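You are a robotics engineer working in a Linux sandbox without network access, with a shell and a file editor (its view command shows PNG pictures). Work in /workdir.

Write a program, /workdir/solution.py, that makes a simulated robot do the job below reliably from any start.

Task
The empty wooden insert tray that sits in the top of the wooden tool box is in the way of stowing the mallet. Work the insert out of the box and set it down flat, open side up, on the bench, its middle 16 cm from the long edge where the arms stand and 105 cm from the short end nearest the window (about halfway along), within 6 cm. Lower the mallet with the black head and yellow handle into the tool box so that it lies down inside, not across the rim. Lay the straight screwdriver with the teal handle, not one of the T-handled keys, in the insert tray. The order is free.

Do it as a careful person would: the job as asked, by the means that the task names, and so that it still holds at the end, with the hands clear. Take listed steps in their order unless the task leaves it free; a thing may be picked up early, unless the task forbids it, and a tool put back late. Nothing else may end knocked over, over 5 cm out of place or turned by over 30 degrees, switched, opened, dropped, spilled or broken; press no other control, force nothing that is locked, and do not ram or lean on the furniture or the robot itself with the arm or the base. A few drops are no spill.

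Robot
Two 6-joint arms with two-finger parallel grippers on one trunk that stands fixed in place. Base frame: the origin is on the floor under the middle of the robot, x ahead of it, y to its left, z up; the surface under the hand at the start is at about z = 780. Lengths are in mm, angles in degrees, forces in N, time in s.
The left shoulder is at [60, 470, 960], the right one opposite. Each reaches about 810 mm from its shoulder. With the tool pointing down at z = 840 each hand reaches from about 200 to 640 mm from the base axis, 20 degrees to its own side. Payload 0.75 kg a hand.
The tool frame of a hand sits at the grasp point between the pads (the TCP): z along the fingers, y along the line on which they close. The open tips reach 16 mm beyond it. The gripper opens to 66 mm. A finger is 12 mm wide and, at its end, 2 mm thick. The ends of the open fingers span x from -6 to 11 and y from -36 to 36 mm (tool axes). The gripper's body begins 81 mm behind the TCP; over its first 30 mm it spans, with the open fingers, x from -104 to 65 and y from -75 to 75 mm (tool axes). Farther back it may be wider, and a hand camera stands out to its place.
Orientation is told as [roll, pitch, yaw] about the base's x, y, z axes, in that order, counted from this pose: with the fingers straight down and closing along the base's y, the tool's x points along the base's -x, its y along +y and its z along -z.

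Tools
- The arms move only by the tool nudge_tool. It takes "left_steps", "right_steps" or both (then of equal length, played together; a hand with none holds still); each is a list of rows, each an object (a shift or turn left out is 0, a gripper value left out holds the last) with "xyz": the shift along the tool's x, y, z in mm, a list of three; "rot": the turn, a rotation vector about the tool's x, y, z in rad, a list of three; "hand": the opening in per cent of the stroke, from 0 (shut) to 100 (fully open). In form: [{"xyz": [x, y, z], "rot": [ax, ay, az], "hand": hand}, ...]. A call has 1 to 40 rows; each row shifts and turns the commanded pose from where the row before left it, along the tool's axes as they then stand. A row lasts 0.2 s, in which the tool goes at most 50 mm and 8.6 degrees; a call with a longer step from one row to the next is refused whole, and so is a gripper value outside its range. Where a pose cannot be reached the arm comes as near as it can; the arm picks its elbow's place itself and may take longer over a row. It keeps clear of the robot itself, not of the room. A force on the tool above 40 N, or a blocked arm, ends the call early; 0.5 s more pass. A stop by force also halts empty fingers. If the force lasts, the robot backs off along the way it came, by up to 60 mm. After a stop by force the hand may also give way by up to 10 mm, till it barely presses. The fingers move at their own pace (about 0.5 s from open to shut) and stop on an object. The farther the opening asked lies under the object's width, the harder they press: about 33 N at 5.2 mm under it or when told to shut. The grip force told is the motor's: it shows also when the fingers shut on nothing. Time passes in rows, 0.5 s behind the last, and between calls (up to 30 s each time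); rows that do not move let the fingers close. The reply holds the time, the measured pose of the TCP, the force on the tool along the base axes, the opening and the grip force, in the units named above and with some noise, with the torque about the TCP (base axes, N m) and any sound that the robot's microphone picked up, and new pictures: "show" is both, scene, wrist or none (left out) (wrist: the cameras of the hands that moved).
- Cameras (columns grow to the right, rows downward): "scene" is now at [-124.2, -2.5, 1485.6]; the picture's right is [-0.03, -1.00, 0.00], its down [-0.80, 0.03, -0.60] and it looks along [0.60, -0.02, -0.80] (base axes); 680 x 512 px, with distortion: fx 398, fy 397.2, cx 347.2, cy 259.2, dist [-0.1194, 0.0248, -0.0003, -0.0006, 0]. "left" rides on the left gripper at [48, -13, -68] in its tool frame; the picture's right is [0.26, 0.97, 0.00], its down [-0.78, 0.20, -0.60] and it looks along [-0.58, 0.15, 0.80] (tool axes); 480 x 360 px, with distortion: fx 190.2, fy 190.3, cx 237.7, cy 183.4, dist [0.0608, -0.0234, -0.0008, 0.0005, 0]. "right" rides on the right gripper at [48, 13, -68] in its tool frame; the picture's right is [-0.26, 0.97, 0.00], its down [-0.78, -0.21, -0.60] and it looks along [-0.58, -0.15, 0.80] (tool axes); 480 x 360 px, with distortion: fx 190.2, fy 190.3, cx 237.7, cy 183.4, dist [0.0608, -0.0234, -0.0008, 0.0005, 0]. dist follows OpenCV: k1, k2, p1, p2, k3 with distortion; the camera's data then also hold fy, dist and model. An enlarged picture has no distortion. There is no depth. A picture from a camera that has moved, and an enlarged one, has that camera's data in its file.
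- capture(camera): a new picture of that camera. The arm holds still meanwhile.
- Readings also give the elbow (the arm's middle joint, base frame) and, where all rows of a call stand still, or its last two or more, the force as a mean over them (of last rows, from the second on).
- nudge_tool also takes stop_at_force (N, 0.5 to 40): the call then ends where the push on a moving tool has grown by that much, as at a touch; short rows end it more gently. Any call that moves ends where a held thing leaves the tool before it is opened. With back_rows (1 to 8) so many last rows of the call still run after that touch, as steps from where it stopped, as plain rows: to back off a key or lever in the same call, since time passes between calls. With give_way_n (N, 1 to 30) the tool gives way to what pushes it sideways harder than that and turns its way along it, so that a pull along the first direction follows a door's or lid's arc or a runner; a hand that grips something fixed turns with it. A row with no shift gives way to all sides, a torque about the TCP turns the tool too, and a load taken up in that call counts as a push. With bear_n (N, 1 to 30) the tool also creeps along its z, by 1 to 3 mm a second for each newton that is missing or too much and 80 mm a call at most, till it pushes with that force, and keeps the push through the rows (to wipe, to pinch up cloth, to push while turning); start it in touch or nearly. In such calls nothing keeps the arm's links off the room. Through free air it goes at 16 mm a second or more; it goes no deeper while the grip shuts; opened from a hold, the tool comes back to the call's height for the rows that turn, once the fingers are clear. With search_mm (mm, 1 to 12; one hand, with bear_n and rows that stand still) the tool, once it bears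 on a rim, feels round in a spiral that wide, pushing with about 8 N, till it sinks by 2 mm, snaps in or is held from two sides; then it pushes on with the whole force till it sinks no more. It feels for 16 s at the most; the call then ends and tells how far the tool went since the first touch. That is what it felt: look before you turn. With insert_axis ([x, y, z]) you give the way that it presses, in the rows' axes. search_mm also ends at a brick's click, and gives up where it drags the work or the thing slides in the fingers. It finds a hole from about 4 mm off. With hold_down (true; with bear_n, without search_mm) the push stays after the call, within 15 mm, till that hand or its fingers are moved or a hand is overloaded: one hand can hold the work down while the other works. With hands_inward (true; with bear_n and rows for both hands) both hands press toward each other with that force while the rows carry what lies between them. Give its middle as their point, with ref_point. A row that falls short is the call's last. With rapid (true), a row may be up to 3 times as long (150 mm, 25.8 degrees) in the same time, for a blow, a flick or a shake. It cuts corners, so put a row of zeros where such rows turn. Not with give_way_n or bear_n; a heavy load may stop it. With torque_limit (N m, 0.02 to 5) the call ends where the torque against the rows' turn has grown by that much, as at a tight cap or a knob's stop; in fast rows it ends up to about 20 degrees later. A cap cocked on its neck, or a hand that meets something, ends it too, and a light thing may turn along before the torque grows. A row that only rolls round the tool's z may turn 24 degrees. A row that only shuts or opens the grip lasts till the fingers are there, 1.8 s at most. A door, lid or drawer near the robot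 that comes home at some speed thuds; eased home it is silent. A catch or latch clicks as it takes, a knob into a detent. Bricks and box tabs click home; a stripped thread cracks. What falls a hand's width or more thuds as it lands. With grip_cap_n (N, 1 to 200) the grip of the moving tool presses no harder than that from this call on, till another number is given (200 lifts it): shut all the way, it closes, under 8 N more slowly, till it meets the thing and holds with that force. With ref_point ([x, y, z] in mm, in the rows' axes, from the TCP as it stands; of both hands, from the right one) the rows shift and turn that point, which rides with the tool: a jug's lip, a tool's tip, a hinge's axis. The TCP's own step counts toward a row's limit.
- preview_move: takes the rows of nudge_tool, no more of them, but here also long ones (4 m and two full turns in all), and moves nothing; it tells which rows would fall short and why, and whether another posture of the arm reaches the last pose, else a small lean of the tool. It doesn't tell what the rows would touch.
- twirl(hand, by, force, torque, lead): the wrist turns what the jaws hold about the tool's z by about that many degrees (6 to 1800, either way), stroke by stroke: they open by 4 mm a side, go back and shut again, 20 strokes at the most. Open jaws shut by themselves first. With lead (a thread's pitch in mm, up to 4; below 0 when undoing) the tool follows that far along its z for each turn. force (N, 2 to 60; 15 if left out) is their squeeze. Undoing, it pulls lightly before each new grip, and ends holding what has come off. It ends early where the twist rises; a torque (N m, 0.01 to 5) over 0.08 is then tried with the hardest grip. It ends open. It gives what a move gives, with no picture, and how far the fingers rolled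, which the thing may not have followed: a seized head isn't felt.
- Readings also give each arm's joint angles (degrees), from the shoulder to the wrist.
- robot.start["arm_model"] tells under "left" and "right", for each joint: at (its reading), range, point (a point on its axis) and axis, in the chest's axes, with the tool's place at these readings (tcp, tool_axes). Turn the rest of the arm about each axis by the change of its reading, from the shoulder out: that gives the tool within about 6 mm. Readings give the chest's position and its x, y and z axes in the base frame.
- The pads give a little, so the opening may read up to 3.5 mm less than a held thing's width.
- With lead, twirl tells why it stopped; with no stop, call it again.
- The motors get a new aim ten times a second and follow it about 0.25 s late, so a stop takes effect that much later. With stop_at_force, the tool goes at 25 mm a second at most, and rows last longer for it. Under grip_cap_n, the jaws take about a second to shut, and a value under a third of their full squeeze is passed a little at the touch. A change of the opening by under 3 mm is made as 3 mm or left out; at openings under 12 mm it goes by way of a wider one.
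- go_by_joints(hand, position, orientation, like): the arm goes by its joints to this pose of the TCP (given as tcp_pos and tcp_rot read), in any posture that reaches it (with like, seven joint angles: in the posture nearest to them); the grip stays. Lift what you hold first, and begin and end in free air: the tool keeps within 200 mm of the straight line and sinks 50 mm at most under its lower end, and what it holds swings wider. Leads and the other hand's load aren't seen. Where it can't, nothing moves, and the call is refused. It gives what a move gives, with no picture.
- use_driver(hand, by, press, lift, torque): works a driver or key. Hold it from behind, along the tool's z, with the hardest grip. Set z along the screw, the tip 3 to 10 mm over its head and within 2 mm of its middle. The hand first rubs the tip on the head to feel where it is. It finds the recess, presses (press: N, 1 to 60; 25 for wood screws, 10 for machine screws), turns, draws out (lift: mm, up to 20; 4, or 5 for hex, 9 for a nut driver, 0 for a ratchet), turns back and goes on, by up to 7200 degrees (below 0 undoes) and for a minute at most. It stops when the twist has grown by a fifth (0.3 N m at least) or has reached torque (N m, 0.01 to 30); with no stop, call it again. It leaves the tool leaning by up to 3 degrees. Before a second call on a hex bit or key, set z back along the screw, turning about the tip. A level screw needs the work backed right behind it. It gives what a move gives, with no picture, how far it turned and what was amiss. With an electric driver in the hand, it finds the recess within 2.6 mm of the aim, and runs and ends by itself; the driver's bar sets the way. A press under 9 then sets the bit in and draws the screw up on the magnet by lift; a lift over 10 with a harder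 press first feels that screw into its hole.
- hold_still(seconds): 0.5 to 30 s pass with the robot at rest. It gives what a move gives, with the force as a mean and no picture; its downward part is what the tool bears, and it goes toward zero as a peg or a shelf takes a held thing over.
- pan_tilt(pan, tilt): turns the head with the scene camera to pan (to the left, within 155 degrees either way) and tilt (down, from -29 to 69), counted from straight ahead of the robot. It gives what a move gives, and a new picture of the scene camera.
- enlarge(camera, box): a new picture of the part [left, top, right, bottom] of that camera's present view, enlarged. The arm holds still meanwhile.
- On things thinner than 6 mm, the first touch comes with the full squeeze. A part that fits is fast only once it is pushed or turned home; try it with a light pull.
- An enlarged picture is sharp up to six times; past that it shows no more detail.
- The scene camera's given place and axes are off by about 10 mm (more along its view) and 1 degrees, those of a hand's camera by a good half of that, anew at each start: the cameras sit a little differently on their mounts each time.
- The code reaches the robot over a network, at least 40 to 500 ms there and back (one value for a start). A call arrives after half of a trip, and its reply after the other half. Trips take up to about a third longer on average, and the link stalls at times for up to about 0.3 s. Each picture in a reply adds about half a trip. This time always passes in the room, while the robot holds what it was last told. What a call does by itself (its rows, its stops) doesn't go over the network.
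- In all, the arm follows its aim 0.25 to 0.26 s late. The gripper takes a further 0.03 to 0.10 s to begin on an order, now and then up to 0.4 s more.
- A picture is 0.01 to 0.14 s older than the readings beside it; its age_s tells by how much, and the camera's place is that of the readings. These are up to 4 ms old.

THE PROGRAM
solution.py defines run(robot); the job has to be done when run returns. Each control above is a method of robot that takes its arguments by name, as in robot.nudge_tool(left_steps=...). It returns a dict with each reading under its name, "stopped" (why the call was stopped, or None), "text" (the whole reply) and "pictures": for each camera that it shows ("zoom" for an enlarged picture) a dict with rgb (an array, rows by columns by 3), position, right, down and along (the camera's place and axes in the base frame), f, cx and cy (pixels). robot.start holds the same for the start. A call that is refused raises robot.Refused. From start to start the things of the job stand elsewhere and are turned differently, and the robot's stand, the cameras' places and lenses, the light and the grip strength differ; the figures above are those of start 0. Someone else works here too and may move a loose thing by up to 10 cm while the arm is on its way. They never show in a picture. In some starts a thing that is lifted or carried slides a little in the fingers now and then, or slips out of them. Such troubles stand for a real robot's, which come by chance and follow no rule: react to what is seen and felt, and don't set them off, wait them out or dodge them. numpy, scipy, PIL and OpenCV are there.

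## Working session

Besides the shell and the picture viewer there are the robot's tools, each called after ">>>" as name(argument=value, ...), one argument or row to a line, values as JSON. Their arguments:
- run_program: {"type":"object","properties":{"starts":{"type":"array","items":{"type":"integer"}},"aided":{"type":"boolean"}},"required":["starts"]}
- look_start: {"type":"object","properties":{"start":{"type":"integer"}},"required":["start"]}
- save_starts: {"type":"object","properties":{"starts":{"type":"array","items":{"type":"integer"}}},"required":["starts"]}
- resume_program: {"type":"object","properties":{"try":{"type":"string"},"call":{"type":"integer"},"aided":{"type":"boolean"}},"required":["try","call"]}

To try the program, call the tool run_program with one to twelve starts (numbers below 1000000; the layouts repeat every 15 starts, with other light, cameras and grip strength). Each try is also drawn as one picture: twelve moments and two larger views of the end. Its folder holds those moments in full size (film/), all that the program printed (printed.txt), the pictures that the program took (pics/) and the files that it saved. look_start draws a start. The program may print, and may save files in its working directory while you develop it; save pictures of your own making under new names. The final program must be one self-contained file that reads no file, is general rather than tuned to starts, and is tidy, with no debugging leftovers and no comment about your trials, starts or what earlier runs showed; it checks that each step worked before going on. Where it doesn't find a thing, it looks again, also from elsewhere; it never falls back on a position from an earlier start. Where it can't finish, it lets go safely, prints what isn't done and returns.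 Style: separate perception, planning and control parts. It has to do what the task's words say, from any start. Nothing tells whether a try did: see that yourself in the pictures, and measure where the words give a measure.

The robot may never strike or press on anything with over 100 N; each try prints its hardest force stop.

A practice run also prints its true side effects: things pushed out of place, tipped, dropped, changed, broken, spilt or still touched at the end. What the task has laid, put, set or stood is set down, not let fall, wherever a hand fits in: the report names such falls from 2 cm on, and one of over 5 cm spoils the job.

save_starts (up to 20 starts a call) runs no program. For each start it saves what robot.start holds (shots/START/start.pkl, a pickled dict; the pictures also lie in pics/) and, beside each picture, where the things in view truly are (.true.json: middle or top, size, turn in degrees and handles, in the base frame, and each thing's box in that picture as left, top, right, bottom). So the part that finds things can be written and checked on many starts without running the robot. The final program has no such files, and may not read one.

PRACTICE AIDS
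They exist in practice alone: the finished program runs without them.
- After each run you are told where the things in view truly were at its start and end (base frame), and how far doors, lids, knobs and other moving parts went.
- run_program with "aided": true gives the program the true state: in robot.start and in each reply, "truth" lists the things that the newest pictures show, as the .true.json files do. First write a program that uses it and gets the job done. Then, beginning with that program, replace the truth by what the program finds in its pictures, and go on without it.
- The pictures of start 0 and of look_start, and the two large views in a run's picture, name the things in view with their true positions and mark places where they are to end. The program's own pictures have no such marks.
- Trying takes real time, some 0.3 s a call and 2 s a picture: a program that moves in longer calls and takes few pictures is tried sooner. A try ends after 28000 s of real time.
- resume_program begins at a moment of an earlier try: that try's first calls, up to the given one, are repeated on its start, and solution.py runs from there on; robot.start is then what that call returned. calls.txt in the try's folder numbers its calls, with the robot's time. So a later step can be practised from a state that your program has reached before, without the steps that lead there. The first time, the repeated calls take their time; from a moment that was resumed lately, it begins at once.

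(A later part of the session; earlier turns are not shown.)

View /workdir/runs/062_start5023/film.png

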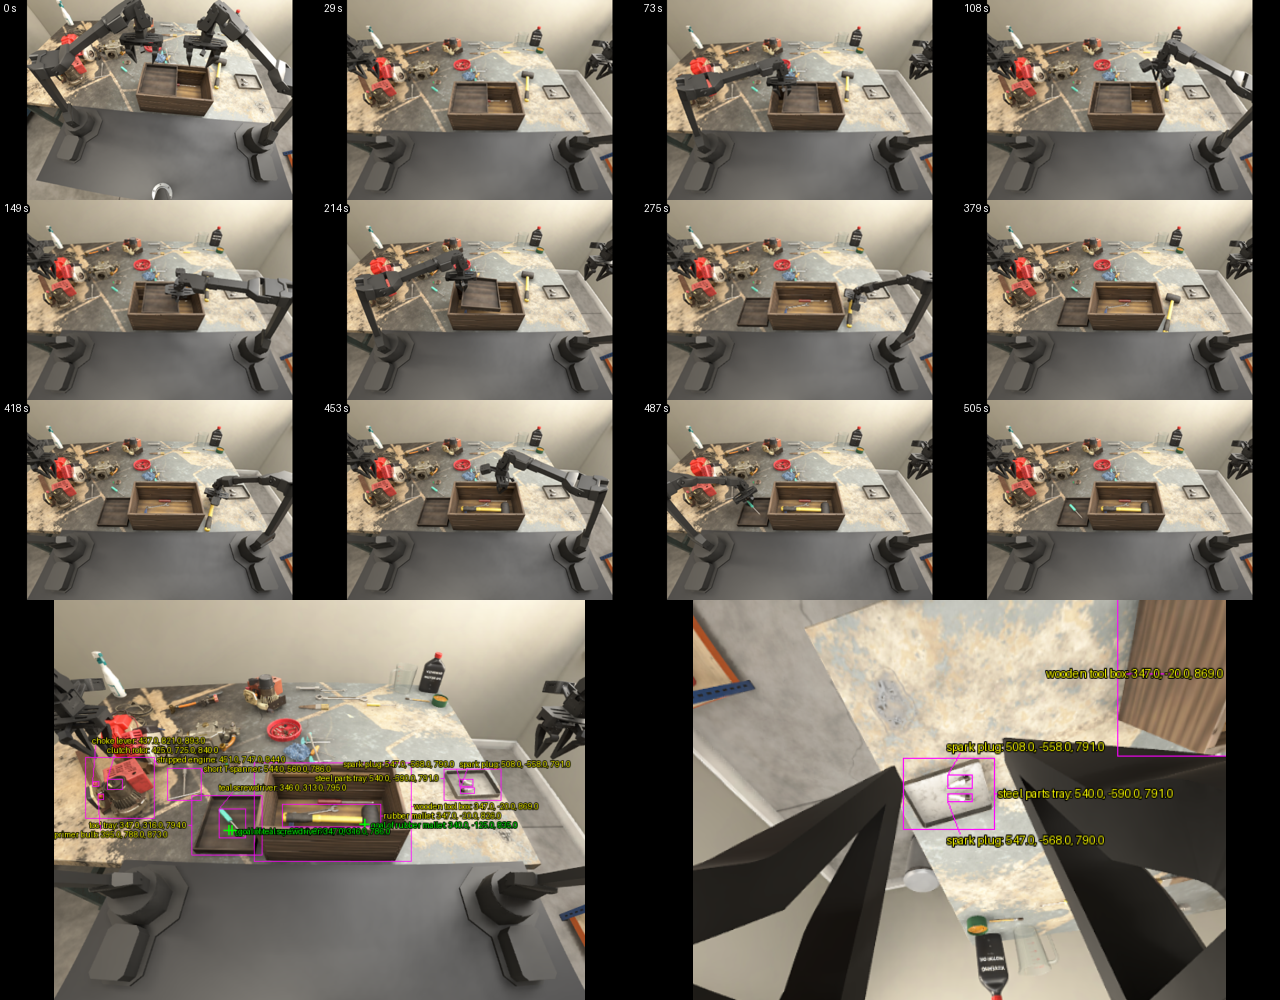

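View /workdir/runs/062_start5022/film.png

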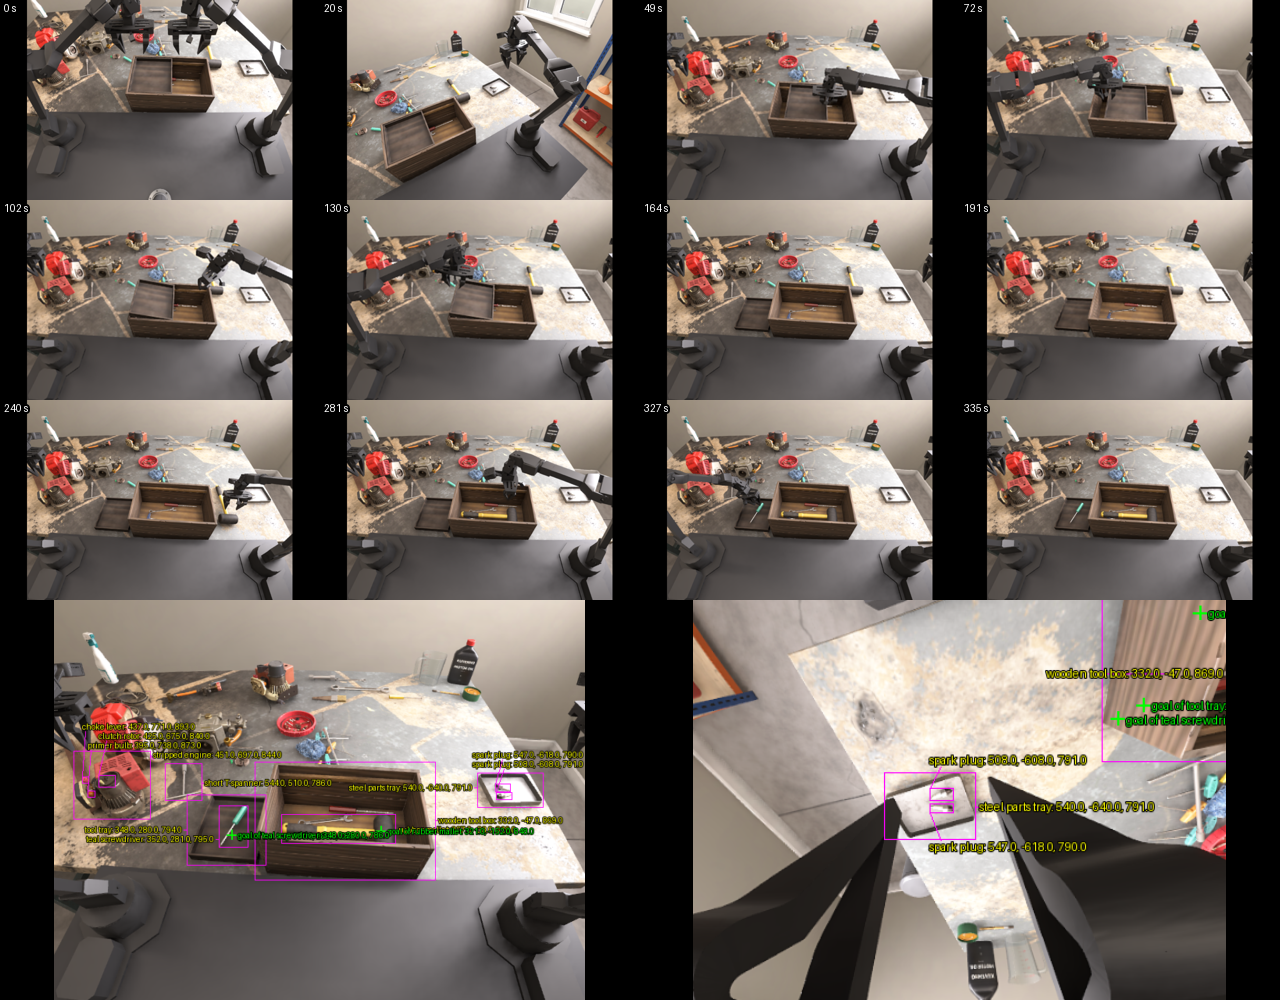

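View /workdir/runs/062_start5021/film.png

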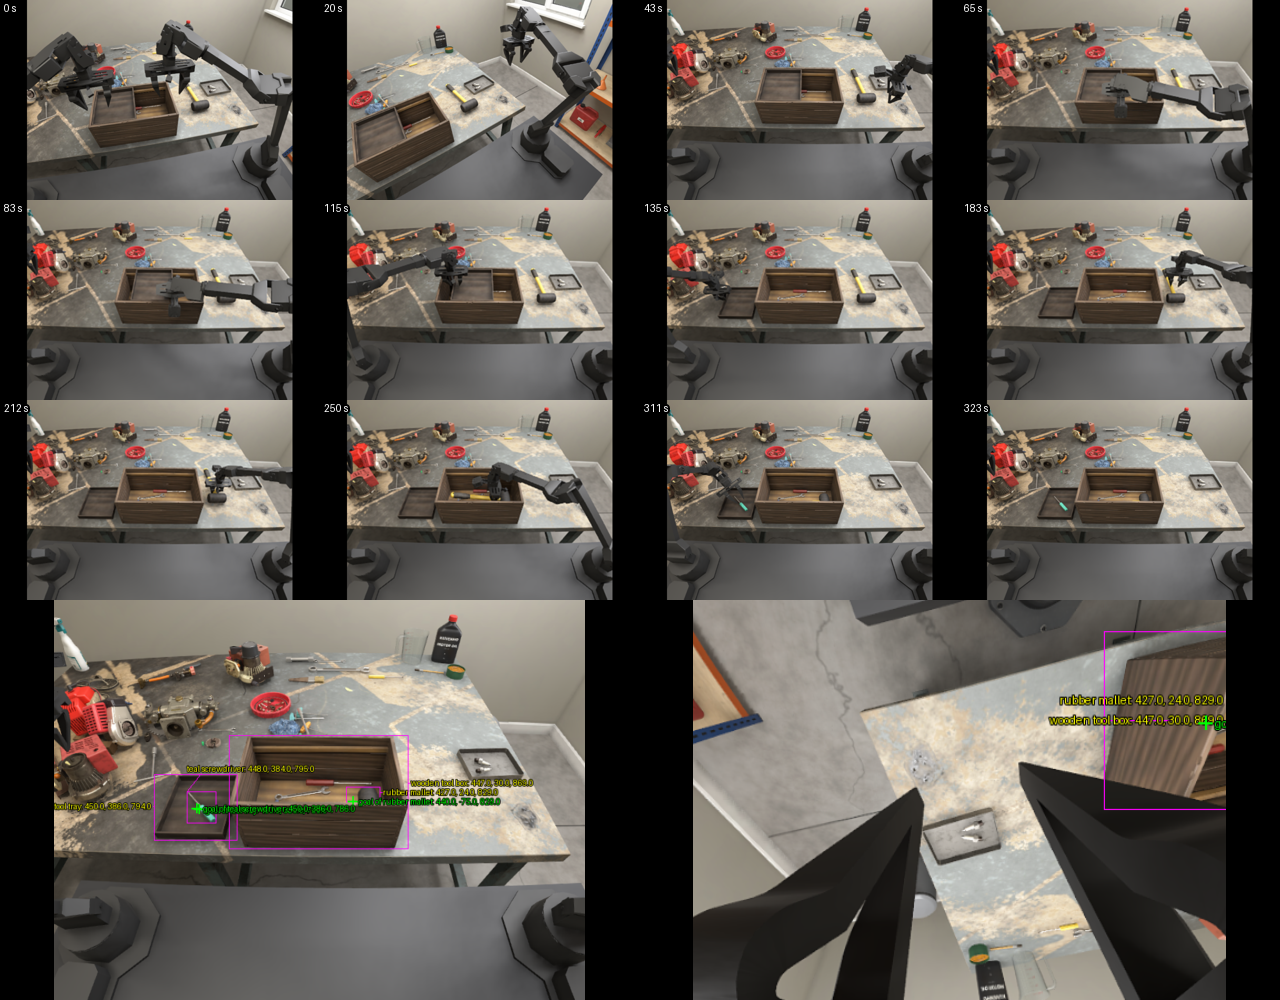

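```bash
cd /workdir && grep -n -i -E "truth|open\(|pickle|imwrite|np\.save|np\.load|debug|TODO|trial|start [0-9]|earlier run|sleep|import os|aided" solution.py; echo ---; grep -n "print(" solution.py; echo ---; grep -n "^class \|^def \|^# [A-Z]" solution.py | cut -c1-110
```

```text
---
2420:                print(f"Going on with the {load.name}: {setback}.")
2530:            print(f"Trying again: {setback}.")
2548:                print(f"Trying again: {setback}.")
2558:    print("Not done: " + "; ".join(left) + "." if left else "Done.")
---
21:# Geometry
28:def unit(v):
33:def turn(axis, degrees):
38:def heading(v):
43:def direction(degrees):
47:def wrap(degrees, period=360.0):
51:class Pose:
108:class Block:
145:class Turned:
162:def bar(a, b, radius):
170:def placed(blocks, pose):
174:def first_entry(blocks, eye, rays):
181:def outline(half_x, half_y, z):
187:def uprights(half_x, half_y, low, high):
191:def open_case(half_x, half_y, height, wall, floor):
200:def skin(blocks, step):
205:# What the things look like (mm, each in its own frame)
208:# Bench: origin at the corner of its top from which the task measures, x across it, y along it.
236:# Mallet: origin in the middle of the head, x along the handle. Handle parts are (from, to, radius).
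250:# Screwdriver: origin in the middle of the handle, x toward the tip.
256:def lying_mallet(x, y, yaw, floor=BENCH_Z, roll=0.0):
263:def mallet_roll(mallet):
267:def aslant(mallet):
272:def lying_driver(x, y, yaw, floor=BENCH_Z):
281:class Scene:
350:# What the robot looks like (its hand in the tool frame, its stand in the base frame)
362:def finger_blocks(opening):
370:def fingertips(opening):
374:def finger_edges(side, opening):
383:def read_pose(reply, side):
388:class ArmModel:
470:# Perception: pictures and edge fitting
478:def told_pose(picture):
483:class View:
562:def edge_pieces(edges, length):
572:def edge_candidates(view, uv, normals, reach, keep=7):
587:def piece_normals(uv):
591:def edge_support(view, pieces):
598:def fit_edges(measures, sigma, starts=150):
636:def visible_pieces(view, pieces, pose, blocks):
644:class Joinery:
654:class Turnery:
687:def fit_shape(views, shape, others, guess, sigma, pivot=None, starts=150):
707:def best_fit(fits, least=GOOD_FIT):
714:# Perception: the bench, the box and the tray
724:def find_rectangles(views, z, half, blocks, middle, radius, yaws, step, count):
761:def edge_clarity(views, edges, pose, others):
768:def find_bench(views, box, others):
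782:def box_guesses(views):
788:def tray_guesses(views, others):
794:def seated_tray(box, along):
798:def find_seated_tray(views, box):
816:def supports(box):
821:def resting_trays(blocks, fell, count=8000):
851:def sunk_trays(box, count=6000):
861:def unexplained(view, box):
868:def fallen_tray_guesses(views, box, others, fell, count=14):
894:def tray_evidence(views, tray, box, others):
903:def find_fallen_tray(views, box, others, fell, level_poses, known):
914:# Perception: the mallet and the screwdriver
921:class Silhouette:
987:def along_x(part, paint, free_ends=()):
991:class ToolFinder:
1064:def unrest(blocks, positions, turns):
1071:def fallen_mallet_guesses(view, sight, blocks, count=12000):
1091:def find_fallen_mallet(sights, others, likely):
1103:def blade_scores(view, sight, positions, turns):
1117:def with_blade(sights, handle):
1126:def weigh_screwdriver(sights, others, handle, known):
1147:# Perception: keeping the scene and the cameras' errors up to date
1158:class Observer:
1391:# Planning: reach, clearance and routes
1397:class Track:
1417:class Room:
1465:def leaning_tool(position, yaw, pitch=0.0, roll=0.0):
1470:def backed(tool, distance):
1474:class Router:
1559:# Planning: how to take each thing and where to put it
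1574:class Pick:
1594:class Place:
1601:def pinching(point, yaw, pitch, roll, opening, floor):
1610:def tray_pinches(scene, offsets):
1624:def tray_picks(scene):
1628:def tray_pulls(scene):
1632:def goal_end(scene):
1637:def threading(tray, end):
1652:def tray_lift(scene):
1662:def tray_slide(scene):
1670:def best_shift(scene, name, cost):
1680:def crowding(handle, blocks):
1685:def tray_aside(scene):
1692:def tray_back(scene):
1697:def tray_places(scene):
1709:def mallet_pinches(scene, alongs, skews, leans, opening):
1722:def mallet_picks(scene):
1731:def mallet_slide(scene):
1747:def mallet_pulls(scene):
1753:def mallet_places(scene):
1767:def driver_pinches(scene, alongs, skews, leans):
1779:def driver_picks(scene):
1784:def driver_slide(scene):
1791:def driver_pulls(scene):
1797:def driver_places(scene):
1807:class Errand:
1815:def lifting(height):
1819:def sliding(shift_for):
1833:class Chances:
1854:class Planner:
1973:# Control
1976:class Setback(Exception):
1980:class Link:
2000:def against_friction(model, track, drive):
2014:class Arm:
2124:# The job
2137:class Load:
2143:class Slipped(Setback):
2147:class Job:
2556:def run(robot):
```

>>> run_program(
  starts=[6000,6001,6002,6003,6004,6005,6006,6007],
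)

```text
start 6000: the program ran to its end; ended at 236 s after 124 calls; force stops 0; side effects: none; picture: runs/063_start6000/film.png
truly, at the start (base frame, mm): tool tray middle [340.0, 69.0, 942.0], turned -90.0 degrees; stone workbench top [800.0, 340.0, 780.0], turned -90.0 degrees; rubber mallet middle [480.0, -365.0, 809.0], turned 20.0 degrees; wooden tool box middle [347.0, -20.0, 869.0], turned -90.0 degrees; teal screwdriver middle [492.0, 334.0, 789.0], turned 89.0 degrees; tool tray top [340.0, 69.0, 934.0], turned -90.0 degrees; adjustable spanner middle [259.0, -85.0, 798.0], turned -89.0 degrees; 13 mm spanner middle [394.0, 34.0, 794.0], turned -78.0 degrees; long red screwdriver middle [435.0, -78.0, 800.0], turned -91.0 degrees
truly, at the end (base frame, mm): tool tray middle [339.0, 333.0, 794.0], turned -90.0 degrees; stone workbench top [800.0, 340.0, 780.0], turned -90.0 degrees; rubber mallet middle [340.0, -13.0, 829.0], turned -92.0 degrees; wooden tool box middle [347.0, -20.0, 869.0], turned -90.0 degrees; teal screwdriver middle [334.0, 333.0, 795.0], turned 137.0 degrees; tool tray top [339.0, 333.0, 786.0], turned -90.0 degrees; clutch rotor middle [425.0, 725.0, 840.0], turned to -0.0 degrees (shut 0.0, open 360.0); primer bulb middle [395.0, 788.0, 873.0], slid to -0.0 (shut 0.0, open 6.0); stripped engine middle [451.0, 747.0, 844.0], turned -90.0 degrees; spark plug middle [508.0, -558.0, 791.0], turned -78.0 degrees; choke lever middle [437.0, 821.0, 893.0], turned to 0.0 degrees (shut 0.0, open 60.0); spark plug middle [547.0, -568.0, 790.0], turned -107.0 degrees; short T-spanner middle [544.0, 560.0, 786.0], turned 18.0 degrees; steel parts tray middle [540.0, -590.0, 791.0], turned -86.0 degrees
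truly, parts that move: clutch rotor turns from 0 (shut) to 360 (open) degrees: -0 at the start, -0 to -0 on the way, -0 at the end; primer bulb slides from 0 (shut) to 6 (open) mm: -0 at the start, -0 to -0 on the way, -0 at the end; choke lever turns from 0 (shut) to 60 (open) degrees: 0 at the start, 0 to 0 on the way, 0 at the end; clutch drum turns from 0 (shut) to 360 (open) degrees: 0 at the start, 0 to 0 on the way, 0 at the end
Done.

start 6001: the program ran to its end; ended at 298 s after 142 calls; force stops 0; side effects: none; picture: runs/063_start6001/film.png
truly, at the start (base frame, mm): tool tray middle [390.0, 69.0, 942.0], turned -90.0 degrees; stone workbench top [850.0, 340.0, 780.0], turned -90.0 degrees; rubber mallet middle [711.0, -275.0, 809.0], turned -140.0 degrees; wooden tool box middle [397.0, -20.0, 869.0], turned -90.0 degrees; teal screwdriver middle [588.0, 289.0, 789.0], turned 91.0 degrees; tool tray top [390.0, 69.0, 934.0], turned -90.0 degrees; adjustable spanner middle [309.0, -85.0, 798.0], turned -89.0 degrees; long T-handle hex key middle [374.0, 50.0, 795.0], turned -96.0 degrees; 13 mm spanner middle [444.0, 34.0, 794.0], turned -78.0 degrees; long red screwdriver middle [485.0, -78.0, 800.0], turned -91.0 degrees
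truly, at the end (base frame, mm): tool tray middle [391.0, 332.0, 794.0], turned -91.0 degrees; stone workbench top [850.0, 340.0, 780.0], turned -90.0 degrees; rubber mallet middle [391.0, -20.0, 826.0], turned -89.0 degrees; wooden tool box middle [397.0, -20.0, 869.0], turned -90.0 degrees; teal screwdriver middle [392.0, 329.0, 795.0], turned 45.0 degrees; tool tray top [391.0, 332.0, 786.0], turned -91.0 degrees; primer bulb middle [445.0, 788.0, 873.0], slid to -0.0 (shut 0.0, open 6.0); clutch rotor middle [475.0, 725.0, 840.0], turned to -0.0 degrees (shut 0.0, open 360.0); stripped engine middle [501.0, 747.0, 844.0], turned -90.0 degrees; spark plug middle [558.0, -558.0, 791.0], turned -78.0 degrees
truly, parts that move: clutch rotor turns from 0 (shut) to 360 (open) degrees: -0 at the start, -0 to -0 on the way, -0 at the end; primer bulb slides from 0 (shut) to 6 (open) mm: -0 at the start, -0 to -0 on the way, -0 at the end; choke lever turns from 0 (shut) to 60 (open) degrees: 0 at the start, 0 to 0 on the way, 0 at the end; clutch drum turns from 0 (shut) to 360 (open) degrees: 0 at the start, 0 to 0 on the way, 0 at the end; clutch rotor turns from 0 (shut) to 360 (open) degrees: -0 at the start, -0 to -0 on the way, -0 at the end; clutch rotor turns from 0 (shut) to 360 (open) degrees: 0 at the start, 0 to 0 on the way, 0 at the end
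Done.

start 6002: the program ran to its end; ended at 289 s after 142 calls; force stops 0; side effects: none; picture: runs/063_start6002/film.png
truly, at the start (base frame, mm): tool tray middle [390.0, 119.0, 942.0], turned -90.0 degrees; stone workbench top [850.0, 390.0, 780.0], turned -90.0 degrees; rubber mallet middle [598.0, -301.0, 809.0], turned -2.0 degrees; wooden tool box middle [397.0, 30.0, 869.0], turned -90.0 degrees; teal screwdriver middle [647.0, 315.0, 789.0], turned 168.0 degrees; tool tray top [390.0, 119.0, 934.0], turned -90.0 degrees; adjustable spanner middle [309.0, -35.0, 798.0], turned -89.0 degrees; long T-handle hex key middle [374.0, 100.0, 795.0], turned -96.0 degrees; long red screwdriver middle [485.0, -28.0, 800.0], turned -91.0 degrees; 13 mm spanner middle [444.0, 84.0, 794.0], turned -78.0 degrees
truly, at the end (base frame, mm): tool tray middle [397.0, 386.0, 794.0], turned -88.0 degrees; stone workbench top [850.0, 390.0, 780.0], turned -90.0 degrees; rubber mallet middle [396.0, 30.0, 826.0], turned -90.0 degrees; wooden tool box middle [397.0, 30.0, 869.0], turned -90.0 degrees; teal screwdriver middle [395.0, 389.0, 795.0], turned -129.0 degrees; tool tray top [397.0, 386.0, 786.0], turned -88.0 degrees; clutch rotor middle [475.0, 775.0, 840.0], turned to -0.0 degrees (shut 0.0, open 360.0); primer bulb middle [445.0, 837.0, 873.0], slid to -0.0 (shut 0.0, open 6.0); spark plug middle [558.0, -509.0, 791.0], turned -78.0 degrees
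truly, parts that move: clutch rotor turns from 0 (shut) to 360 (open) degrees: -0 at the start, -0 to -0 on the way, -0 at the end; primer bulb slides from 0 (shut) to 6 (open) mm: -0 at the start, -0 to -0 on the way, -0 at the end; clutch drum turns from 0 (shut) to 360 (open) degrees: 0 at the start, 0 to 0 on the way, 0 at the end; clutch rotor turns from 0 (shut) to 360 (open) degrees: -0 at the start, -0 to -0 on the way, -0 at the end; clutch rotor turns from 0 (shut) to 360 (open) degrees: 0 at the start, 0 to 0 on the way, 0 at the end
Done.

start 6003: the program ran to its end; ended at 254 s after 146 calls; force stops 0; side effects: none; picture: runs/063_start6003/film.png
truly, at the start (base frame, mm): tool tray middle [340.0, 69.0, 942.0], turned -90.0 degrees; stone workbench top [800.0, 340.0, 780.0], turned -90.0 degrees; rubber mallet middle [561.0, -301.0, 809.0], turned -177.0 degrees; wooden tool box middle [347.0, -20.0, 869.0], turned -90.0 degrees; teal screwdriver middle [621.0, 245.0, 789.0], turned -6.0 degrees; tool tray top [340.0, 69.0, 934.0], turned -90.0 degrees; adjustable spanner middle [259.0, -85.0, 798.0], turned -89.0 degrees; long T-handle hex key middle [324.0, 50.0, 795.0], turned -96.0 degrees; 13 mm spanner middle [394.0, 34.0, 794.0], turned -78.0 degrees; long red screwdriver middle [435.0, -78.0, 800.0], turned -91.0 degrees
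truly, at the end (base frame, mm): tool tray middle [349.0, 327.0, 794.0], turned -90.0 degrees; stone workbench top [800.0, 340.0, 780.0], turned -90.0 degrees; rubber mallet middle [343.0, -21.0, 826.0], turned -89.0 degrees; wooden tool box middle [347.0, -20.0, 869.0], turned -90.0 degrees; teal screwdriver middle [348.0, 327.0, 795.0], turned -15.0 degrees; tool tray top [349.0, 327.0, 786.0], turned -90.0 degrees; clutch rotor middle [425.0, 725.0, 840.0], turned to -0.0 degrees (shut 0.0, open 360.0); primer bulb middle [395.0, 788.0, 873.0], slid to -0.0 (shut 0.0, open 6.0); stripped engine middle [451.0, 747.0, 844.0], turned -90.0 degrees; spark plug middle [508.0, -558.0, 791.0], turned -78.0 degrees; choke lever middle [437.0, 821.0, 893.0], turned to 0.0 degrees (shut 0.0, open 60.0); spark plug middle [547.0, -568.0, 790.0], turned -107.0 degrees; steel parts tray middle [540.0, -590.0, 791.0], turned -86.0 degrees; short T-spanner middle [544.0, 560.0, 786.0], turned 18.0 degrees
truly, parts that move: clutch rotor turns from 0 (shut) to 360 (open) degrees: -0 at the start, -0 to -0 on the way, -0 at the end; primer bulb slides from 0 (shut) to 6 (open) mm: -0 at the start, -0 to -0 on the way, -0 at the end; choke lever turns from 0 (shut) to 60 (open) degrees: 0 at the start, 0 to 0 on the way, 0 at the end; clutch drum turns from 0 (shut) to 360 (open) degrees: 0 at the start, 0 to 0 on the way, 0 at the end; clutch rotor turns from 0 (shut) to 360 (open) degrees: -0 at the start, -0 to -0 on the way, -0 at the end; clutch rotor turns from 0 (shut) to 360 (open) degrees: 0 at the start, 0 to 0 on the way, 0 at the end
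Done.

start 6004: the program ran to its end; ended at 289 s after 147 calls; force stops 0; side effects: none; picture: runs/063_start6004/film.png
truly, at the start (base frame, mm): tool tray middle [440.0, 119.0, 942.0], turned -90.0 degrees; stone workbench top [900.0, 390.0, 780.0], turned -90.0 degrees; rubber mallet middle [675.0, -311.0, 809.0], turned 168.0 degrees; wooden tool box middle [447.0, 30.0, 869.0], turned -90.0 degrees; teal screwdriver middle [652.0, 361.0, 789.0], turned 90.0 degrees; tool tray top [440.0, 119.0, 934.0], turned -90.0 degrees; 13 mm spanner middle [494.0, 84.0, 794.0], turned -78.0 degrees; adjustable spanner middle [359.0, -35.0, 798.0], turned -89.0 degrees
truly, at the end (base frame, mm): tool tray middle [448.0, 380.0, 794.0], turned -90.0 degrees; stone workbench top [900.0, 390.0, 780.0], turned -90.0 degrees; rubber mallet middle [442.0, 29.0, 826.0], turned -87.0 degrees; wooden tool box middle [447.0, 30.0, 869.0], turned -90.0 degrees; teal screwdriver middle [447.0, 381.0, 795.0], turned 45.0 degrees; tool tray top [448.0, 380.0, 786.0], turned -90.0 degrees
truly, parts that move: clutch drum turns from 0 (shut) to 360 (open) degrees: 0 at the start, 0 to 0 on the way, 0 at the end; clutch rotor turns from 0 (shut) to 360 (open) degrees: 0 at the start, 0 to 0 on the way, -0 at the end; clutch rotor turns from 0 (shut) to 360 (open) degrees: -0 at the start, -0 to -0 on the way, -0 at the end; primer bulb slides from 0 (shut) to 6 (open) mm: -0 at the start, -0 to -0 on the way, -0 at the end; choke lever turns from 0 (shut) to 60 (open) degrees: 0 at the start, 0 to 0 on the way, 0 at the end; clutch rotor turns from 0 (shut) to 360 (open) degrees: 0 at the start, 0 to 0 on the way, 0 at the end
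Done.

start 6005: the program ran to its end; ended at 213 s after 127 calls; force stops 0; side effects: none; picture: runs/063_start6005/film.png
truly, at the start (base frame, mm): tool tray middle [333.0, 65.0, 942.0], turned -90.0 degrees; stone workbench top [800.0, 340.0, 780.0], turned -90.0 degrees; rubber mallet middle [575.0, -387.0, 809.0], turned -12.0 degrees; wooden tool box middle [340.0, -24.0, 869.0], turned -90.0 degrees; teal screwdriver middle [529.0, 300.0, 789.0], turned -115.0 degrees; tool tray top [333.0, 65.0, 934.0], turned -90.0 degrees; adjustable spanner middle [252.0, -89.0, 798.0], turned -89.0 degrees; long red screwdriver middle [428.0, -82.0, 800.0], turned -91.0 degrees; 13 mm spanner middle [387.0, 30.0, 794.0], turned -78.0 degrees
truly, at the end (base frame, mm): tool tray middle [346.0, 325.0, 794.0], turned -90.0 degrees; stone workbench top [800.0, 340.0, 780.0], turned -90.0 degrees; rubber mallet middle [335.0, -26.0, 826.0], turned -88.0 degrees; wooden tool box middle [340.0, -24.0, 869.0], turned -90.0 degrees; teal screwdriver middle [350.0, 322.0, 795.0], turned -138.0 degrees; tool tray top [346.0, 325.0, 786.0], turned -90.0 degrees; clutch rotor middle [425.0, 725.0, 840.0], turned to -0.0 degrees (shut 0.0, open 360.0); primer bulb middle [395.0, 788.0, 873.0], slid to -0.0 (shut 0.0, open 6.0); stripped engine middle [451.0, 747.0, 844.0], turned -90.0 degrees; spark plug middle [508.0, -558.0, 791.0], turned -78.0 degrees; choke lever middle [437.0, 821.0, 893.0], turned to 0.0 degrees (shut 0.0, open 60.0); spark plug middle [547.0, -568.0, 790.0], turned -107.0 degrees; short T-spanner middle [544.0, 560.0, 786.0], turned 18.0 degrees; steel parts tray middle [540.0, -590.0, 791.0], turned -86.0 degrees
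truly, parts that move: clutch rotor turns from 0 (shut) to 360 (open) degrees: -0 at the start, -0 to -0 on the way, -0 at the end; primer bulb slides from 0 (shut) to 6 (open) mm: -0 at the start, -0 to -0 on the way, -0 at the end; choke lever turns from 0 (shut) to 60 (open) degrees: 0 at the start, 0 to 0 on the way, 0 at the end; clutch drum turns from 0 (shut) to 360 (open) degrees: 0 at the start, 0 to 0 on the way, 0 at the end; clutch rotor turns from 0 (shut) to 360 (open) degrees: -0 at the start, -0 to -0 on the way, -0 at the end; clutch rotor turns from 0 (shut) to 360 (open) degrees: 0 at the start, 0 to 0 on the way, 0 at the end
Done.

start 6006: the program ran to its end; ended at 271 s after 144 calls; force stops 0; side effects: none; picture: runs/063_start6006/film.png
truly, at the start (base frame, mm): tool tray middle [390.0, 69.0, 942.0], turned -90.0 degrees; stone workbench top [850.0, 340.0, 780.0], turned -90.0 degrees; rubber mallet middle [516.0, -342.0, 809.0], turned 15.0 degrees; wooden tool box middle [397.0, -20.0, 869.0], turned -90.0 degrees; teal screwdriver middle [618.0, 233.0, 789.0], turned -147.0 degrees; tool tray top [390.0, 69.0, 934.0], turned -90.0 degrees; adjustable spanner middle [309.0, -85.0, 798.0], turned -89.0 degrees; long T-handle hex key middle [374.0, 50.0, 795.0], turned -96.0 degrees; 13 mm spanner middle [444.0, 34.0, 794.0], turned -78.0 degrees; long red screwdriver middle [485.0, -78.0, 800.0], turned -91.0 degrees
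truly, at the end (base frame, mm): tool tray middle [397.0, 329.0, 794.0], turned -90.0 degrees; stone workbench top [850.0, 340.0, 780.0], turned -90.0 degrees; rubber mallet middle [393.0, -20.0, 826.0], turned -89.0 degrees; wooden tool box middle [397.0, -20.0, 869.0], turned -90.0 degrees; teal screwdriver middle [397.0, 323.0, 795.0], turned -135.0 degrees; tool tray top [397.0, 329.0, 786.0], turned -90.0 degrees; clutch rotor middle [475.0, 725.0, 840.0], turned to -0.0 degrees (shut 0.0, open 360.0); stripped engine middle [501.0, 747.0, 844.0], turned -90.0 degrees; spark plug middle [558.0, -559.0, 791.0], turned -78.0 degrees
truly, parts that move: clutch rotor turns from 0 (shut) to 360 (open) degrees: -0 at the start, -0 to -0 on the way, -0 at the end; primer bulb slides from 0 (shut) to 6 (open) mm: -0 at the start, -0 to -0 on the way, -0 at the end; choke lever turns from 0 (shut) to 60 (open) degrees: 0 at the start, 0 to 0 on the way, 0 at the end; clutch drum turns from 0 (shut) to 360 (open) degrees: 0 at the start, 0 to 0 on the way, 0 at the end; clutch rotor turns from 0 (shut) to 360 (open) degrees: -0 at the start, -0 to -0 on the way, -0 at the end; clutch rotor turns from 0 (shut) to 360 (open) degrees: 0 at the start, 0 to 0 on the way, 0 at the end
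Done.

start 6007: the program ran to its end; ended at 269 s after 154 calls; force stops 0; side effects: none; picture: runs/063_start6007/film.png
truly, at the start (base frame, mm): tool tray middle [440.0, 69.0, 942.0], turned -90.0 degrees; stone workbench top [900.0, 340.0, 780.0], turned -90.0 degrees; rubber mallet middle [570.0, -310.0, 809.0], turned -177.0 degrees; wooden tool box middle [447.0, -20.0, 869.0], turned -90.0 degrees; teal screwdriver middle [636.0, 349.0, 789.0], turned 68.0 degrees; tool tray top [440.0, 69.0, 934.0], turned -90.0 degrees; adjustable spanner middle [359.0, -85.0, 798.0], turned -89.0 degrees; 13 mm spanner middle [494.0, 34.0, 794.0], turned -78.0 degrees; long red screwdriver middle [535.0, -78.0, 800.0], turned -91.0 degrees
truly, at the end (base frame, mm): tool tray middle [445.0, 326.0, 794.0], turned -2.0 degrees; stone workbench top [900.0, 340.0, 780.0], turned -90.0 degrees; rubber mallet middle [443.0, -20.0, 826.0], turned -87.0 degrees; wooden tool box middle [447.0, -20.0, 869.0], turned -90.0 degrees; teal screwdriver middle [453.0, 326.0, 795.0], turned 44.0 degrees; tool tray top [445.0, 326.0, 786.0], turned -2.0 degrees; primer bulb middle [495.0, 788.0, 873.0], slid to -0.0 (shut 0.0, open 6.0); clutch rotor middle [525.0, 725.0, 840.0], turned to -0.0 degrees (shut 0.0, open 360.0)
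truly, parts that move: primer bulb slides from 0 (shut) to 6 (open) mm: -0 at the start, -0 to -0 on the way, -0 at the end; clutch rotor turns from 0 (shut) to 360 (open) degrees: -0 at the start, -0 to -0 on the way, -0 at the end; clutch drum turns from 0 (shut) to 360 (open) degrees: 0 at the start, 0 to 0 on the way, 0 at the end
Trying again: the mallet has moved.
Done.
```

```bash
cd /workdir && sed -n 2122,2560p solution.py
```

```text
# ----------------------------------------------------------------------------
# The job
# ----------------------------------------------------------------------------

HEAD_VIEWS = ((0, 50), (-25, 50), (25, 50))
GRIP_WIDTHS = {"tray": (2.5, 11.0), "mallet": (9.0, 29.0), "screwdriver": (11.0, 22.0)}
ZOOM_RADII = {"mallet": 210.0, "screwdriver": 135.0}
MAY_REST_HIGH = {"tray": 12.0, "mallet": 30.0, "screwdriver": 20.0}
FAIR_PRICE = 0.45
EASED_LIFT = 4.0
MAX_ROUNDS, MAX_SETBACKS, MAX_SLIDES, MAX_VIEWS, MAX_DOUBTS = 30, 6, 4, 6, 2


@dataclass
class Load:
    """What a hand holds, and its pose in the tool frame."""
    name: str
    held: Pose


class Slipped(Setback):
    """A held thing has left the fingers."""


class Job:
    def __init__(self, robot):
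        self.link, self.scene = Link(robot), Scene()
        self.start = robot.start
        models = {side: ArmModel(robot.start, side) for side in SIDES}
        self.observer = Observer(models, self.scene)
        self.planners = {side: Planner(model, self.scene) for side, model in models.items()}
        self.arms = {side: Arm(self.link, model) for side, model in models.items()}
        self.last_seen = {}
        self.setbacks = dict.fromkeys(SHAPES, 0)
        self.slides = dict.fromkeys(SHAPES, 0)

    # Looking

    def head_view(self, pan, tilt):
        return self.observer.view(self.link.call("pan_tilt", pan=pan, tilt=tilt), "scene")

    def enlarge(self, view, point, radius):
        """An enlarged view of what lies around a point in the head's latest view."""
        half = view.size / 2 / np.clip(view.size[1] * view.pose.local(point)[2] / (2 * radius * view.focal[1]), 1, 5)
        middle = np.clip(view.project(point), half, view.size - half)
        reply = self.link.call("enlarge", camera="scene", box=np.r_[middle - half, middle + half].round().astype(int).tolist())
        return self.observer.enlarged(view, reply["pictures"]["zoom"])

    def glance(self, arm, held=()):
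        """Views from the head and from an arm's hand, with the box's pose and that hand's error checked by them."""
        reply = arm.pause(show="both")
        head = self.observer.view(reply, "scene")
        if self.observer.locate("box", [head], held):
            self.observer.calibrate_hand(arm.side, reply, held=held)
        return [head, self.observer.view(reply, arm.side)]

    def look_at(self, arm, name):
        """Finds a thing near a hand. A tool is placed by that hand's camera alone, whose errors the hand shares."""
        views = self.glance(arm)
        if name == "tray":
            return self.observer.locate(name, views)
        return self.observer.locate_by_hand(name, arm.side, self.link.reply)

    def survey(self):
        """Calibrates the cameras and finds the bench and the box."""
        for side, arm in self.arms.items():
            arm.move([self.parking(arm)], Arm.BRISK)
            replies = []
            for opening in (STROKE / 2, STROKE):
                arm.set_jaws(opening)
                replies.append(arm.pause(show="wrist"))
            self.observer.calibrate_mount(side, replies)
        looks = (self.link.call("pan_tilt", pan=pan, tilt=tilt) for pan, tilt in HEAD_VIEWS)
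        if not any(self.observer.calibrate(reply, self.start) for reply in looks):
            raise Setback("the tool box is nowhere to be seen")
        views = [self.observer.view(self.link.reply, "scene")]
        for pan in (-35, 35):
            views.append(self.head_view(pan, 44))
            self.scene.bench = find_bench(views, self.scene.poses["box"], self.scene.blocks())
            if self.scene.bench:
                return
        raise Setback("the bench's edges are nowhere to be seen")

    def find_from_head(self, name, view):
        """Looks for a thing in the head's latest view, and for a tool in enlarged parts of it, the likeliest first.

        The box's wall hides too much of a tray that has fallen into it for the head to be sure of that.
        """
        if name not in ZOOM_RADII:
            return self.observer.locate(name, [view]) and not (name in self.scene.fallen and self.scene.tray_at_box)
        points = self.observer.suspects(name, view)[:4]
        if name in self.scene.poses:
            known = (self.scene.poses[name] @ FINDERS[name].middle).p
            if not view.shows(known[None], self.scene.blocks(name))[0]:
                return True
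            points = [known] + [point for point in points if np.linalg.norm(point - known) > 30]
        return any(self.observer.locate(name, [self.enlarge(view, point, ZOOM_RADII[name])]) for point in points)

    def search(self, name, head):
        """Looks for a thing with the hands' cameras, first where it was last and where the head's view does not reach."""
        chances = Chances(self.scene, name, head, [arm.model.shoulder for arm in self.arms.values()])
        if name in self.last_seen:
            chances.hint(self.last_seen[name], 55.0, 200.0)
        view = head
        for _ in range(MAX_VIEWS):
            for rank, point in enumerate(self.observer.suspects(name, view)[:2] if name in FINDERS else []):
                chances.hint(point, 35.0, 80.0 / (1 + rank))
            options = [(*planner.viewpoint(self.observer.view(self.start, side), chances.points, chances.weights), side)
                       for side, planner in self.planners.items()]
            tool, _, side = max(options, key=lambda option: option[1])
            if tool is None:
                break
            arm = self.arms[side]
            self.park(but=arm)
            arm.set_jaws(STROKE)
            self.travel(arm, tool)
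            if self.look_at(arm, name):
                return True
            view = self.observer.view(self.link.reply, side)
            chances.rule_out(view)
        return False

    def forget(self, name):
        if name in self.scene.poses:
            self.last_seen[name] = self.scene.poses.pop(name).p

    def take_stock(self, doubted=()):
        """Brings all poses up to date, with the arms out of the way; doubted things are looked for from near."""
        self.park()
        view = self.head_view(*HEAD_VIEWS[0])
        missing = [name for name in SHAPES if name in doubted or not self.find_from_head(name, view)]
        for name in missing:
            if name == "box" or (name == "mallet" and self.scene.lies_in("mallet", "box") and name not in doubted):
                continue
            if name in self.scene.poses:
                self.last_seen[name] = self.scene.poses[name].p
            if not self.search(name, view):
                self.forget(name)

    # Moving

    @staticmethod
    def parking(arm):
        return leaning_tool(arm.model.shoulder + (240, 50 * np.sign(arm.model.shoulder[1]), 190), 180)

    def park(self, but=None):
        for arm in self.arms.values():
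            if arm is not but and arm.tool.gap(self.parking(arm))[0] > 50:
                self.travel(arm, self.parking(arm))

    def travel(self, arm, goal, load=None, within=None):
        route = self.planners[arm.side].route(arm.tool, goal, arm.opening, *((load.name, load.held) if load else ()))
        if route is None:
            if load is None and arm.tool.p[2] < BENCH_Z + 1.5 * BOX_HEIGHT:
                arm.move([backed(arm.tool, 50.0)])
            raise Setback(f"the {arm.side} arm had no clear way")
        arm.move(route[1:], Arm.CAREFUL if load else Arm.BRISK, within)

    # Taking

    def choose(self, errand, most=np.inf):
        """The arm and the grip that serve best, or None if none does for that price."""
        options = [(*planner.best_pick(errand), side) for side, planner in self.planners.items()]
        pick, price, side = min(options, key=lambda option: option[1])
        return (self.arms[side], pick) if price < most else None

    def approach(self, arm, errand, pick, most=np.inf):
        """Brings the hand before a thing and follows it until it is seen to lie where the grip expects it."""
        name = errand.name
        self.park(but=arm)
        arm.set_jaws(STROKE)
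        for _ in range(4):
            self.travel(arm, pick.ready, within=8.0)
            before = self.scene.poses[name]
            if not self.look_at(arm, name):
                self.forget(name)
                self.planners[arm.side].failed_grips.append(pick.tool)
                raise Setback(f"the {name} does not show where it was")
            distance, angle = before.gap(self.scene.poses[name])
            if distance < 20 and angle < 8:
                return replace(pick, tool=self.scene.poses[name] @ before.inverse() @ pick.tool)
            pick, price = self.planners[arm.side].best_pick(errand, near=arm.tool)
            if price >= most:
                break
        raise Setback(f"the {name} has moved")

    @staticmethod
    def grips(arm, name):
        least, most = GRIP_WIDTHS[name]
        return least < arm.opening < most

    def grasp(self, arm, name, pick):
        arm.set_jaws(pick.opening)
        arm.move([backed(pick.tool, 36.0)], within=3.5)
        if arm.feel(pick.tool) < 10:
            if pick.firm:
                arm.touch_down()
                arm.model.correct(self.link.reply, arm.tool.shifted((pick.tool.p[2] - arm.tool.p[2]) * UP))
            arm.set_jaws(0)
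            if self.grips(arm, name) or pick.thin:
                return Load(name, pick.held)
            arm.set_jaws(pick.opening)
        self.planners[arm.side].failed_grips.append(pick.tool)
        arm.move([pick.ready])
        raise Setback(f"the fingers missed the {name}")

    # Carrying and setting down

    def check_grip(self, arm, load):
        self.scene.move(load.name, arm.tool @ load.held)
        if not self.grips(arm, load.name):
            raise Slipped(f"the {load.name} has slipped out")

    def check_hold(self, arm, load):
        """Looks at how the hand holds its load and at where that is to go."""
        self.check_grip(arm, load)
        blocks = placed(SHAPES[load.name], arm.tool @ load.held)
        views = self.glance(arm, [block.grown(4) for block in blocks])
        self.check_grip(arm, load)
        if load.name == "tray":
            load.held = self.observer.held_tray(views, arm.tool, load.held)
            return
        if load.name == "screwdriver":
            self.observer.locate("tray", views, blocks)
        middle = (arm.tool @ load.held @ FINDERS[load.name].middle).p
        views[0] = self.enlarge(views[0], middle, ZOOM_RADII[load.name])
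        load.held, tool = self.observer.held_tool(load.name, views, arm.tool, load.held)
        if load.name == "mallet":
            arm.model.correct(self.link.reply, tool)

    def release(self, arm, name, away):
        arm.set_jaws(GRIP_WIDTHS[name][1] + 16)
        arm.move([away])

    def set_down(self, arm, load, place):
        """Lowers a load from above its place and lets go if it has come to rest there; tells whether it has."""
        above, rest = place.above @ load.held.inverse(), place.rest @ load.held.inverse()
        arm.move([above], within=4.0)
        close = rest.toward(above, 45.0 / rest.gap(above)[0])
        clear = close.gap(above)[0] < 30 or arm.feel(close) < 20
        if clear and close.gap(above)[0] > 30:
            arm.move([close], within=5.0)
        rests = clear and arm.feel(rest, 7.0) < MAY_REST_HIGH[load.name]
        self.check_grip(arm, load)
        if rests:
            self.scene.move(load.name, place.rest)
            self.scene.fallen.pop(load.name, None)
            self.release(arm, load.name, above)
        else:
            arm.move([above])
        return rests

    def loosened(self, load, taken):
        """Whether the mallet has swung or slid in the fingers so far that it is better taken anew."""
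        distance, angle = load.held.inverse().gap(taken.inverse())
        return load.name == "mallet" and self.setbacks["mallet"] < 2 and (distance > 14 or angle > 14)

    def thread(self, arm, load, way):
        """Leads a load through poses in a tight place by short steps, making up for how it gives in the fingers."""
        for pose in way:
            for _ in range(3):
                for step in Track([arm.tool, pose @ load.held.inverse()], 20.0, 15.0).poses()[1:]:
                    arm.steer([step], Arm.FEELING)
                    if arm.tool.gap(step)[0] > 25:
                        raise Setback(f"the {load.name} has caught on something")
                self.check_hold(arm, load)
                distance, angle = pose.gap(arm.tool @ load.held)
                if distance < 10 and angle < 5:
                    break

    def deliver(self, arm, errand, load, raised):
        """Lifts a load with the tool to that pose, carries it over one of its places and sets it down there."""
        taken, lifted, stops = load.held, False, []
        for _ in range(6):
            try:
                if not lifted:
                    arm.move([raised], within=14.0)
                self.check_hold(arm, load)
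                if not lifted and self.loosened(load, taken):
                    break
                lifted = True
                place, _ = self.planners[arm.side].best_place(errand, load.held, arm.tool, per_mm=0.001)
                if place is None:
                    break
                above = place.above @ load.held.inverse()
                distance, angle = arm.tool.gap(above)
                if distance > 25 or angle > 12:
                    self.travel(arm, above, load, within=14.0)
                elif self.set_down(arm, load, place):
                    return
            except Slipped:
                raise
            except Setback as setback:
                self.check_grip(arm, load)
                stops.append(arm.tool)
                if sum(arm.tool.gap(stop)[0] < 12 for stop in stops) > 2:
                    break
                print(f"Going on with the {load.name}: {setback}.")
        raise Setback(f"the {load.name} could not be carried to its place in this grip")

    def put_back(self, arm, load, lifted):
        """Frees a hand that could not deliver its load: sets that down under where it was lifted to, or else where it is."""
        with contextlib.suppress(Setback):
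            if self.grips(arm, load.name) and arm.tool.gap(lifted)[0] > 25:
                self.travel(arm, lifted, load, within=8.0)
        if self.grips(arm, load.name):
            arm.feel(arm.tool.shifted((BENCH_Z + 10 - arm.tool.p[2]) * UP))
        self.scene.fallen[load.name] = arm.tool @ load.held
        self.forget(load.name)
        rise = BENCH_Z + BOX_HEIGHT + 50 - arm.tool.p[2] if self.scene.holds("box", arm.tool.p, 40) else 60.0
        self.release(arm, load.name, arm.tool.shifted(max(rise, 0) * UP))

    def transfer(self, errand, most=np.inf):
        """Takes a thing to one of its places; tells whether there was a plan for that."""
        choice = self.choose(errand, most)
        if choice is None:
            return False
        arm = choice[0]
        pick = self.approach(arm, errand, choice[1], most + 0.15)
        way = [motion @ pick.tool @ pick.held for motion in errand.motions(self.scene)]
        load, raised = self.grasp(arm, errand.name, pick), pick.tool
        try:
            self.thread(arm, load, way[:-1])
            raised = way[-1] @ load.held.inverse()
            self.deliver(arm, errand, load, raised)
        except Setback:
            self.put_back(arm, load, raised)
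            raise
        self.look_at(arm, errand.name)
        return True

    def slide(self, errand):
        """Draws a thing over what it rests on; tells whether there was a need and a plan for that."""
        def length():
            return np.linalg.norm(errand.motions(self.scene)[-1].p)

        name = errand.name
        choice = self.slides[name] < MAX_SLIDES and length() > 20 and self.choose(errand)
        if not choice:
            return False
        arm = choice[0]
        pick = self.approach(arm, errand, choice[1])
        if length() == 0:
            return False
        self.grasp(arm, name, pick)
        self.slides[name] += 1
        start = arm.tool
        if name != "tray":
            arm.steer([start.shifted(EASED_LIFT * UP)], Arm.FEELING)
        arm.feel(errand.motions(self.scene)[-1] @ start.shifted(2 * UP))
        self.scene.move(name, self.scene.poses[name].shifted((arm.tool.p - start.p) * [1, 1, 0]))
        self.release(arm, name, backed(arm.tool, pick.distance))
        return True

    # Deciding

    def undone(self):
        """What is still to do, by the thing that it concerns and in the order in which to do it."""
        scene = self.scene
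        checks = (("tray", scene.tray_placed, "the insert tray is not in its place on the bench"),
                  ("mallet", scene.lies_in("mallet", "box"), "the mallet does not lie in the tool box"),
                  ("screwdriver", scene.lies_in("screwdriver", "tray"), "the screwdriver does not lie in the tray"))
        return {name: f"the {name} fell into its place and has not been set down there" if done else fault
                for name, done, fault in checks if not done or name in scene.fallen}

    def move_tray(self):
        """In the box the tray is first slid to make room for the fingers. A laden one is drawn rather than lifted."""
        scene = self.scene
        if scene.tray_at_box:
            if self.slide(SLIDE_TRAY):
                return True
        elif scene.contents("tray") and "tray" not in scene.fallen and self.slide(DRAW_TRAY_BACK):
            return True
        return self.transfer(PLACE_TRAY)

    def move_mallet(self):
        """Where no grip serves well for both lifting and stowing, the mallet is first drawn nearer; sooner after a setback."""
        if "tray" not in self.scene.poses or self.scene.tray_at_box:
            return False
        head = self.scene.poses["mallet"].p
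        on_bench = not self.scene.holds("box", head) and head[2] < BENCH_Z + 2 * HEAD_HALF
        if on_bench and np.linalg.norm(mallet_slide(self.scene)) > 25:
            if self.transfer(STOW_MALLET, FAIR_PRICE / (1 + self.setbacks["mallet"])) or self.slide(DRAW_MALLET):
                return True
        return self.transfer(STOW_MALLET)

    def move_screwdriver(self):
        """Where the screwdriver cannot be taken, the tray is drawn away from it, or it is drawn to a better spot."""
        if "tray" not in self.scene.poses or self.scene.poses["tray"].tilt > 5:
            return False
        if self.transfer(LAY_DRIVER):
            return True
        if self.scene.tray_at_box or self.scene.holds("tray", self.scene.poses["screwdriver"].p):
            return False
        if crowding(self.scene.poses["screwdriver"], placed(TRAY_BLOCKS, self.scene.poses["tray"])) > 15:
            if self.slide(DRAW_TRAY_ASIDE):
                self.take_stock()
                return "screwdriver" not in self.scene.poses or self.move_screwdriver()
        return self.slide(DRAW_DRIVER)

    def attend_to(self, name):
        """Tries the next step for a thing; tells whether there was one to try."""
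        if name not in self.scene.poses or self.setbacks[name] >= MAX_SETBACKS:
            return False
        try:
            return {"tray": self.move_tray, "mallet": self.move_mallet, "screwdriver": self.move_screwdriver}[name]()
        except Setback as setback:
            print(f"Trying again: {setback}.")
            self.setbacks[name] += 1
            return True

    def work(self):
        """Does the job step by step, looking anew after each; returns what is left undone."""
        doubted, doubts = (), 0
        for _ in range(MAX_ROUNDS):
            try:
                if self.scene.bench is None:
                    self.survey()
                self.take_stock(doubted)
                left = tuple(self.undone())
                doubted = () if any(self.attend_to(name) for name in left) else left
                doubts += bool(doubted)
                if not left or doubts > MAX_DOUBTS:
                    break
            except Setback as setback:
                print(f"Trying again: {setback}.")
        with contextlib.suppress(Setback):
            self.park()
        if self.scene.bench is None:
            return ["the bench or the tool box was not found, so nothing was moved"]
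        return list(self.undone().values())


def run(robot):
    left = Job(robot).work()
    print("Not done: " + "; ".join(left) + "." if left else "Done.")
```

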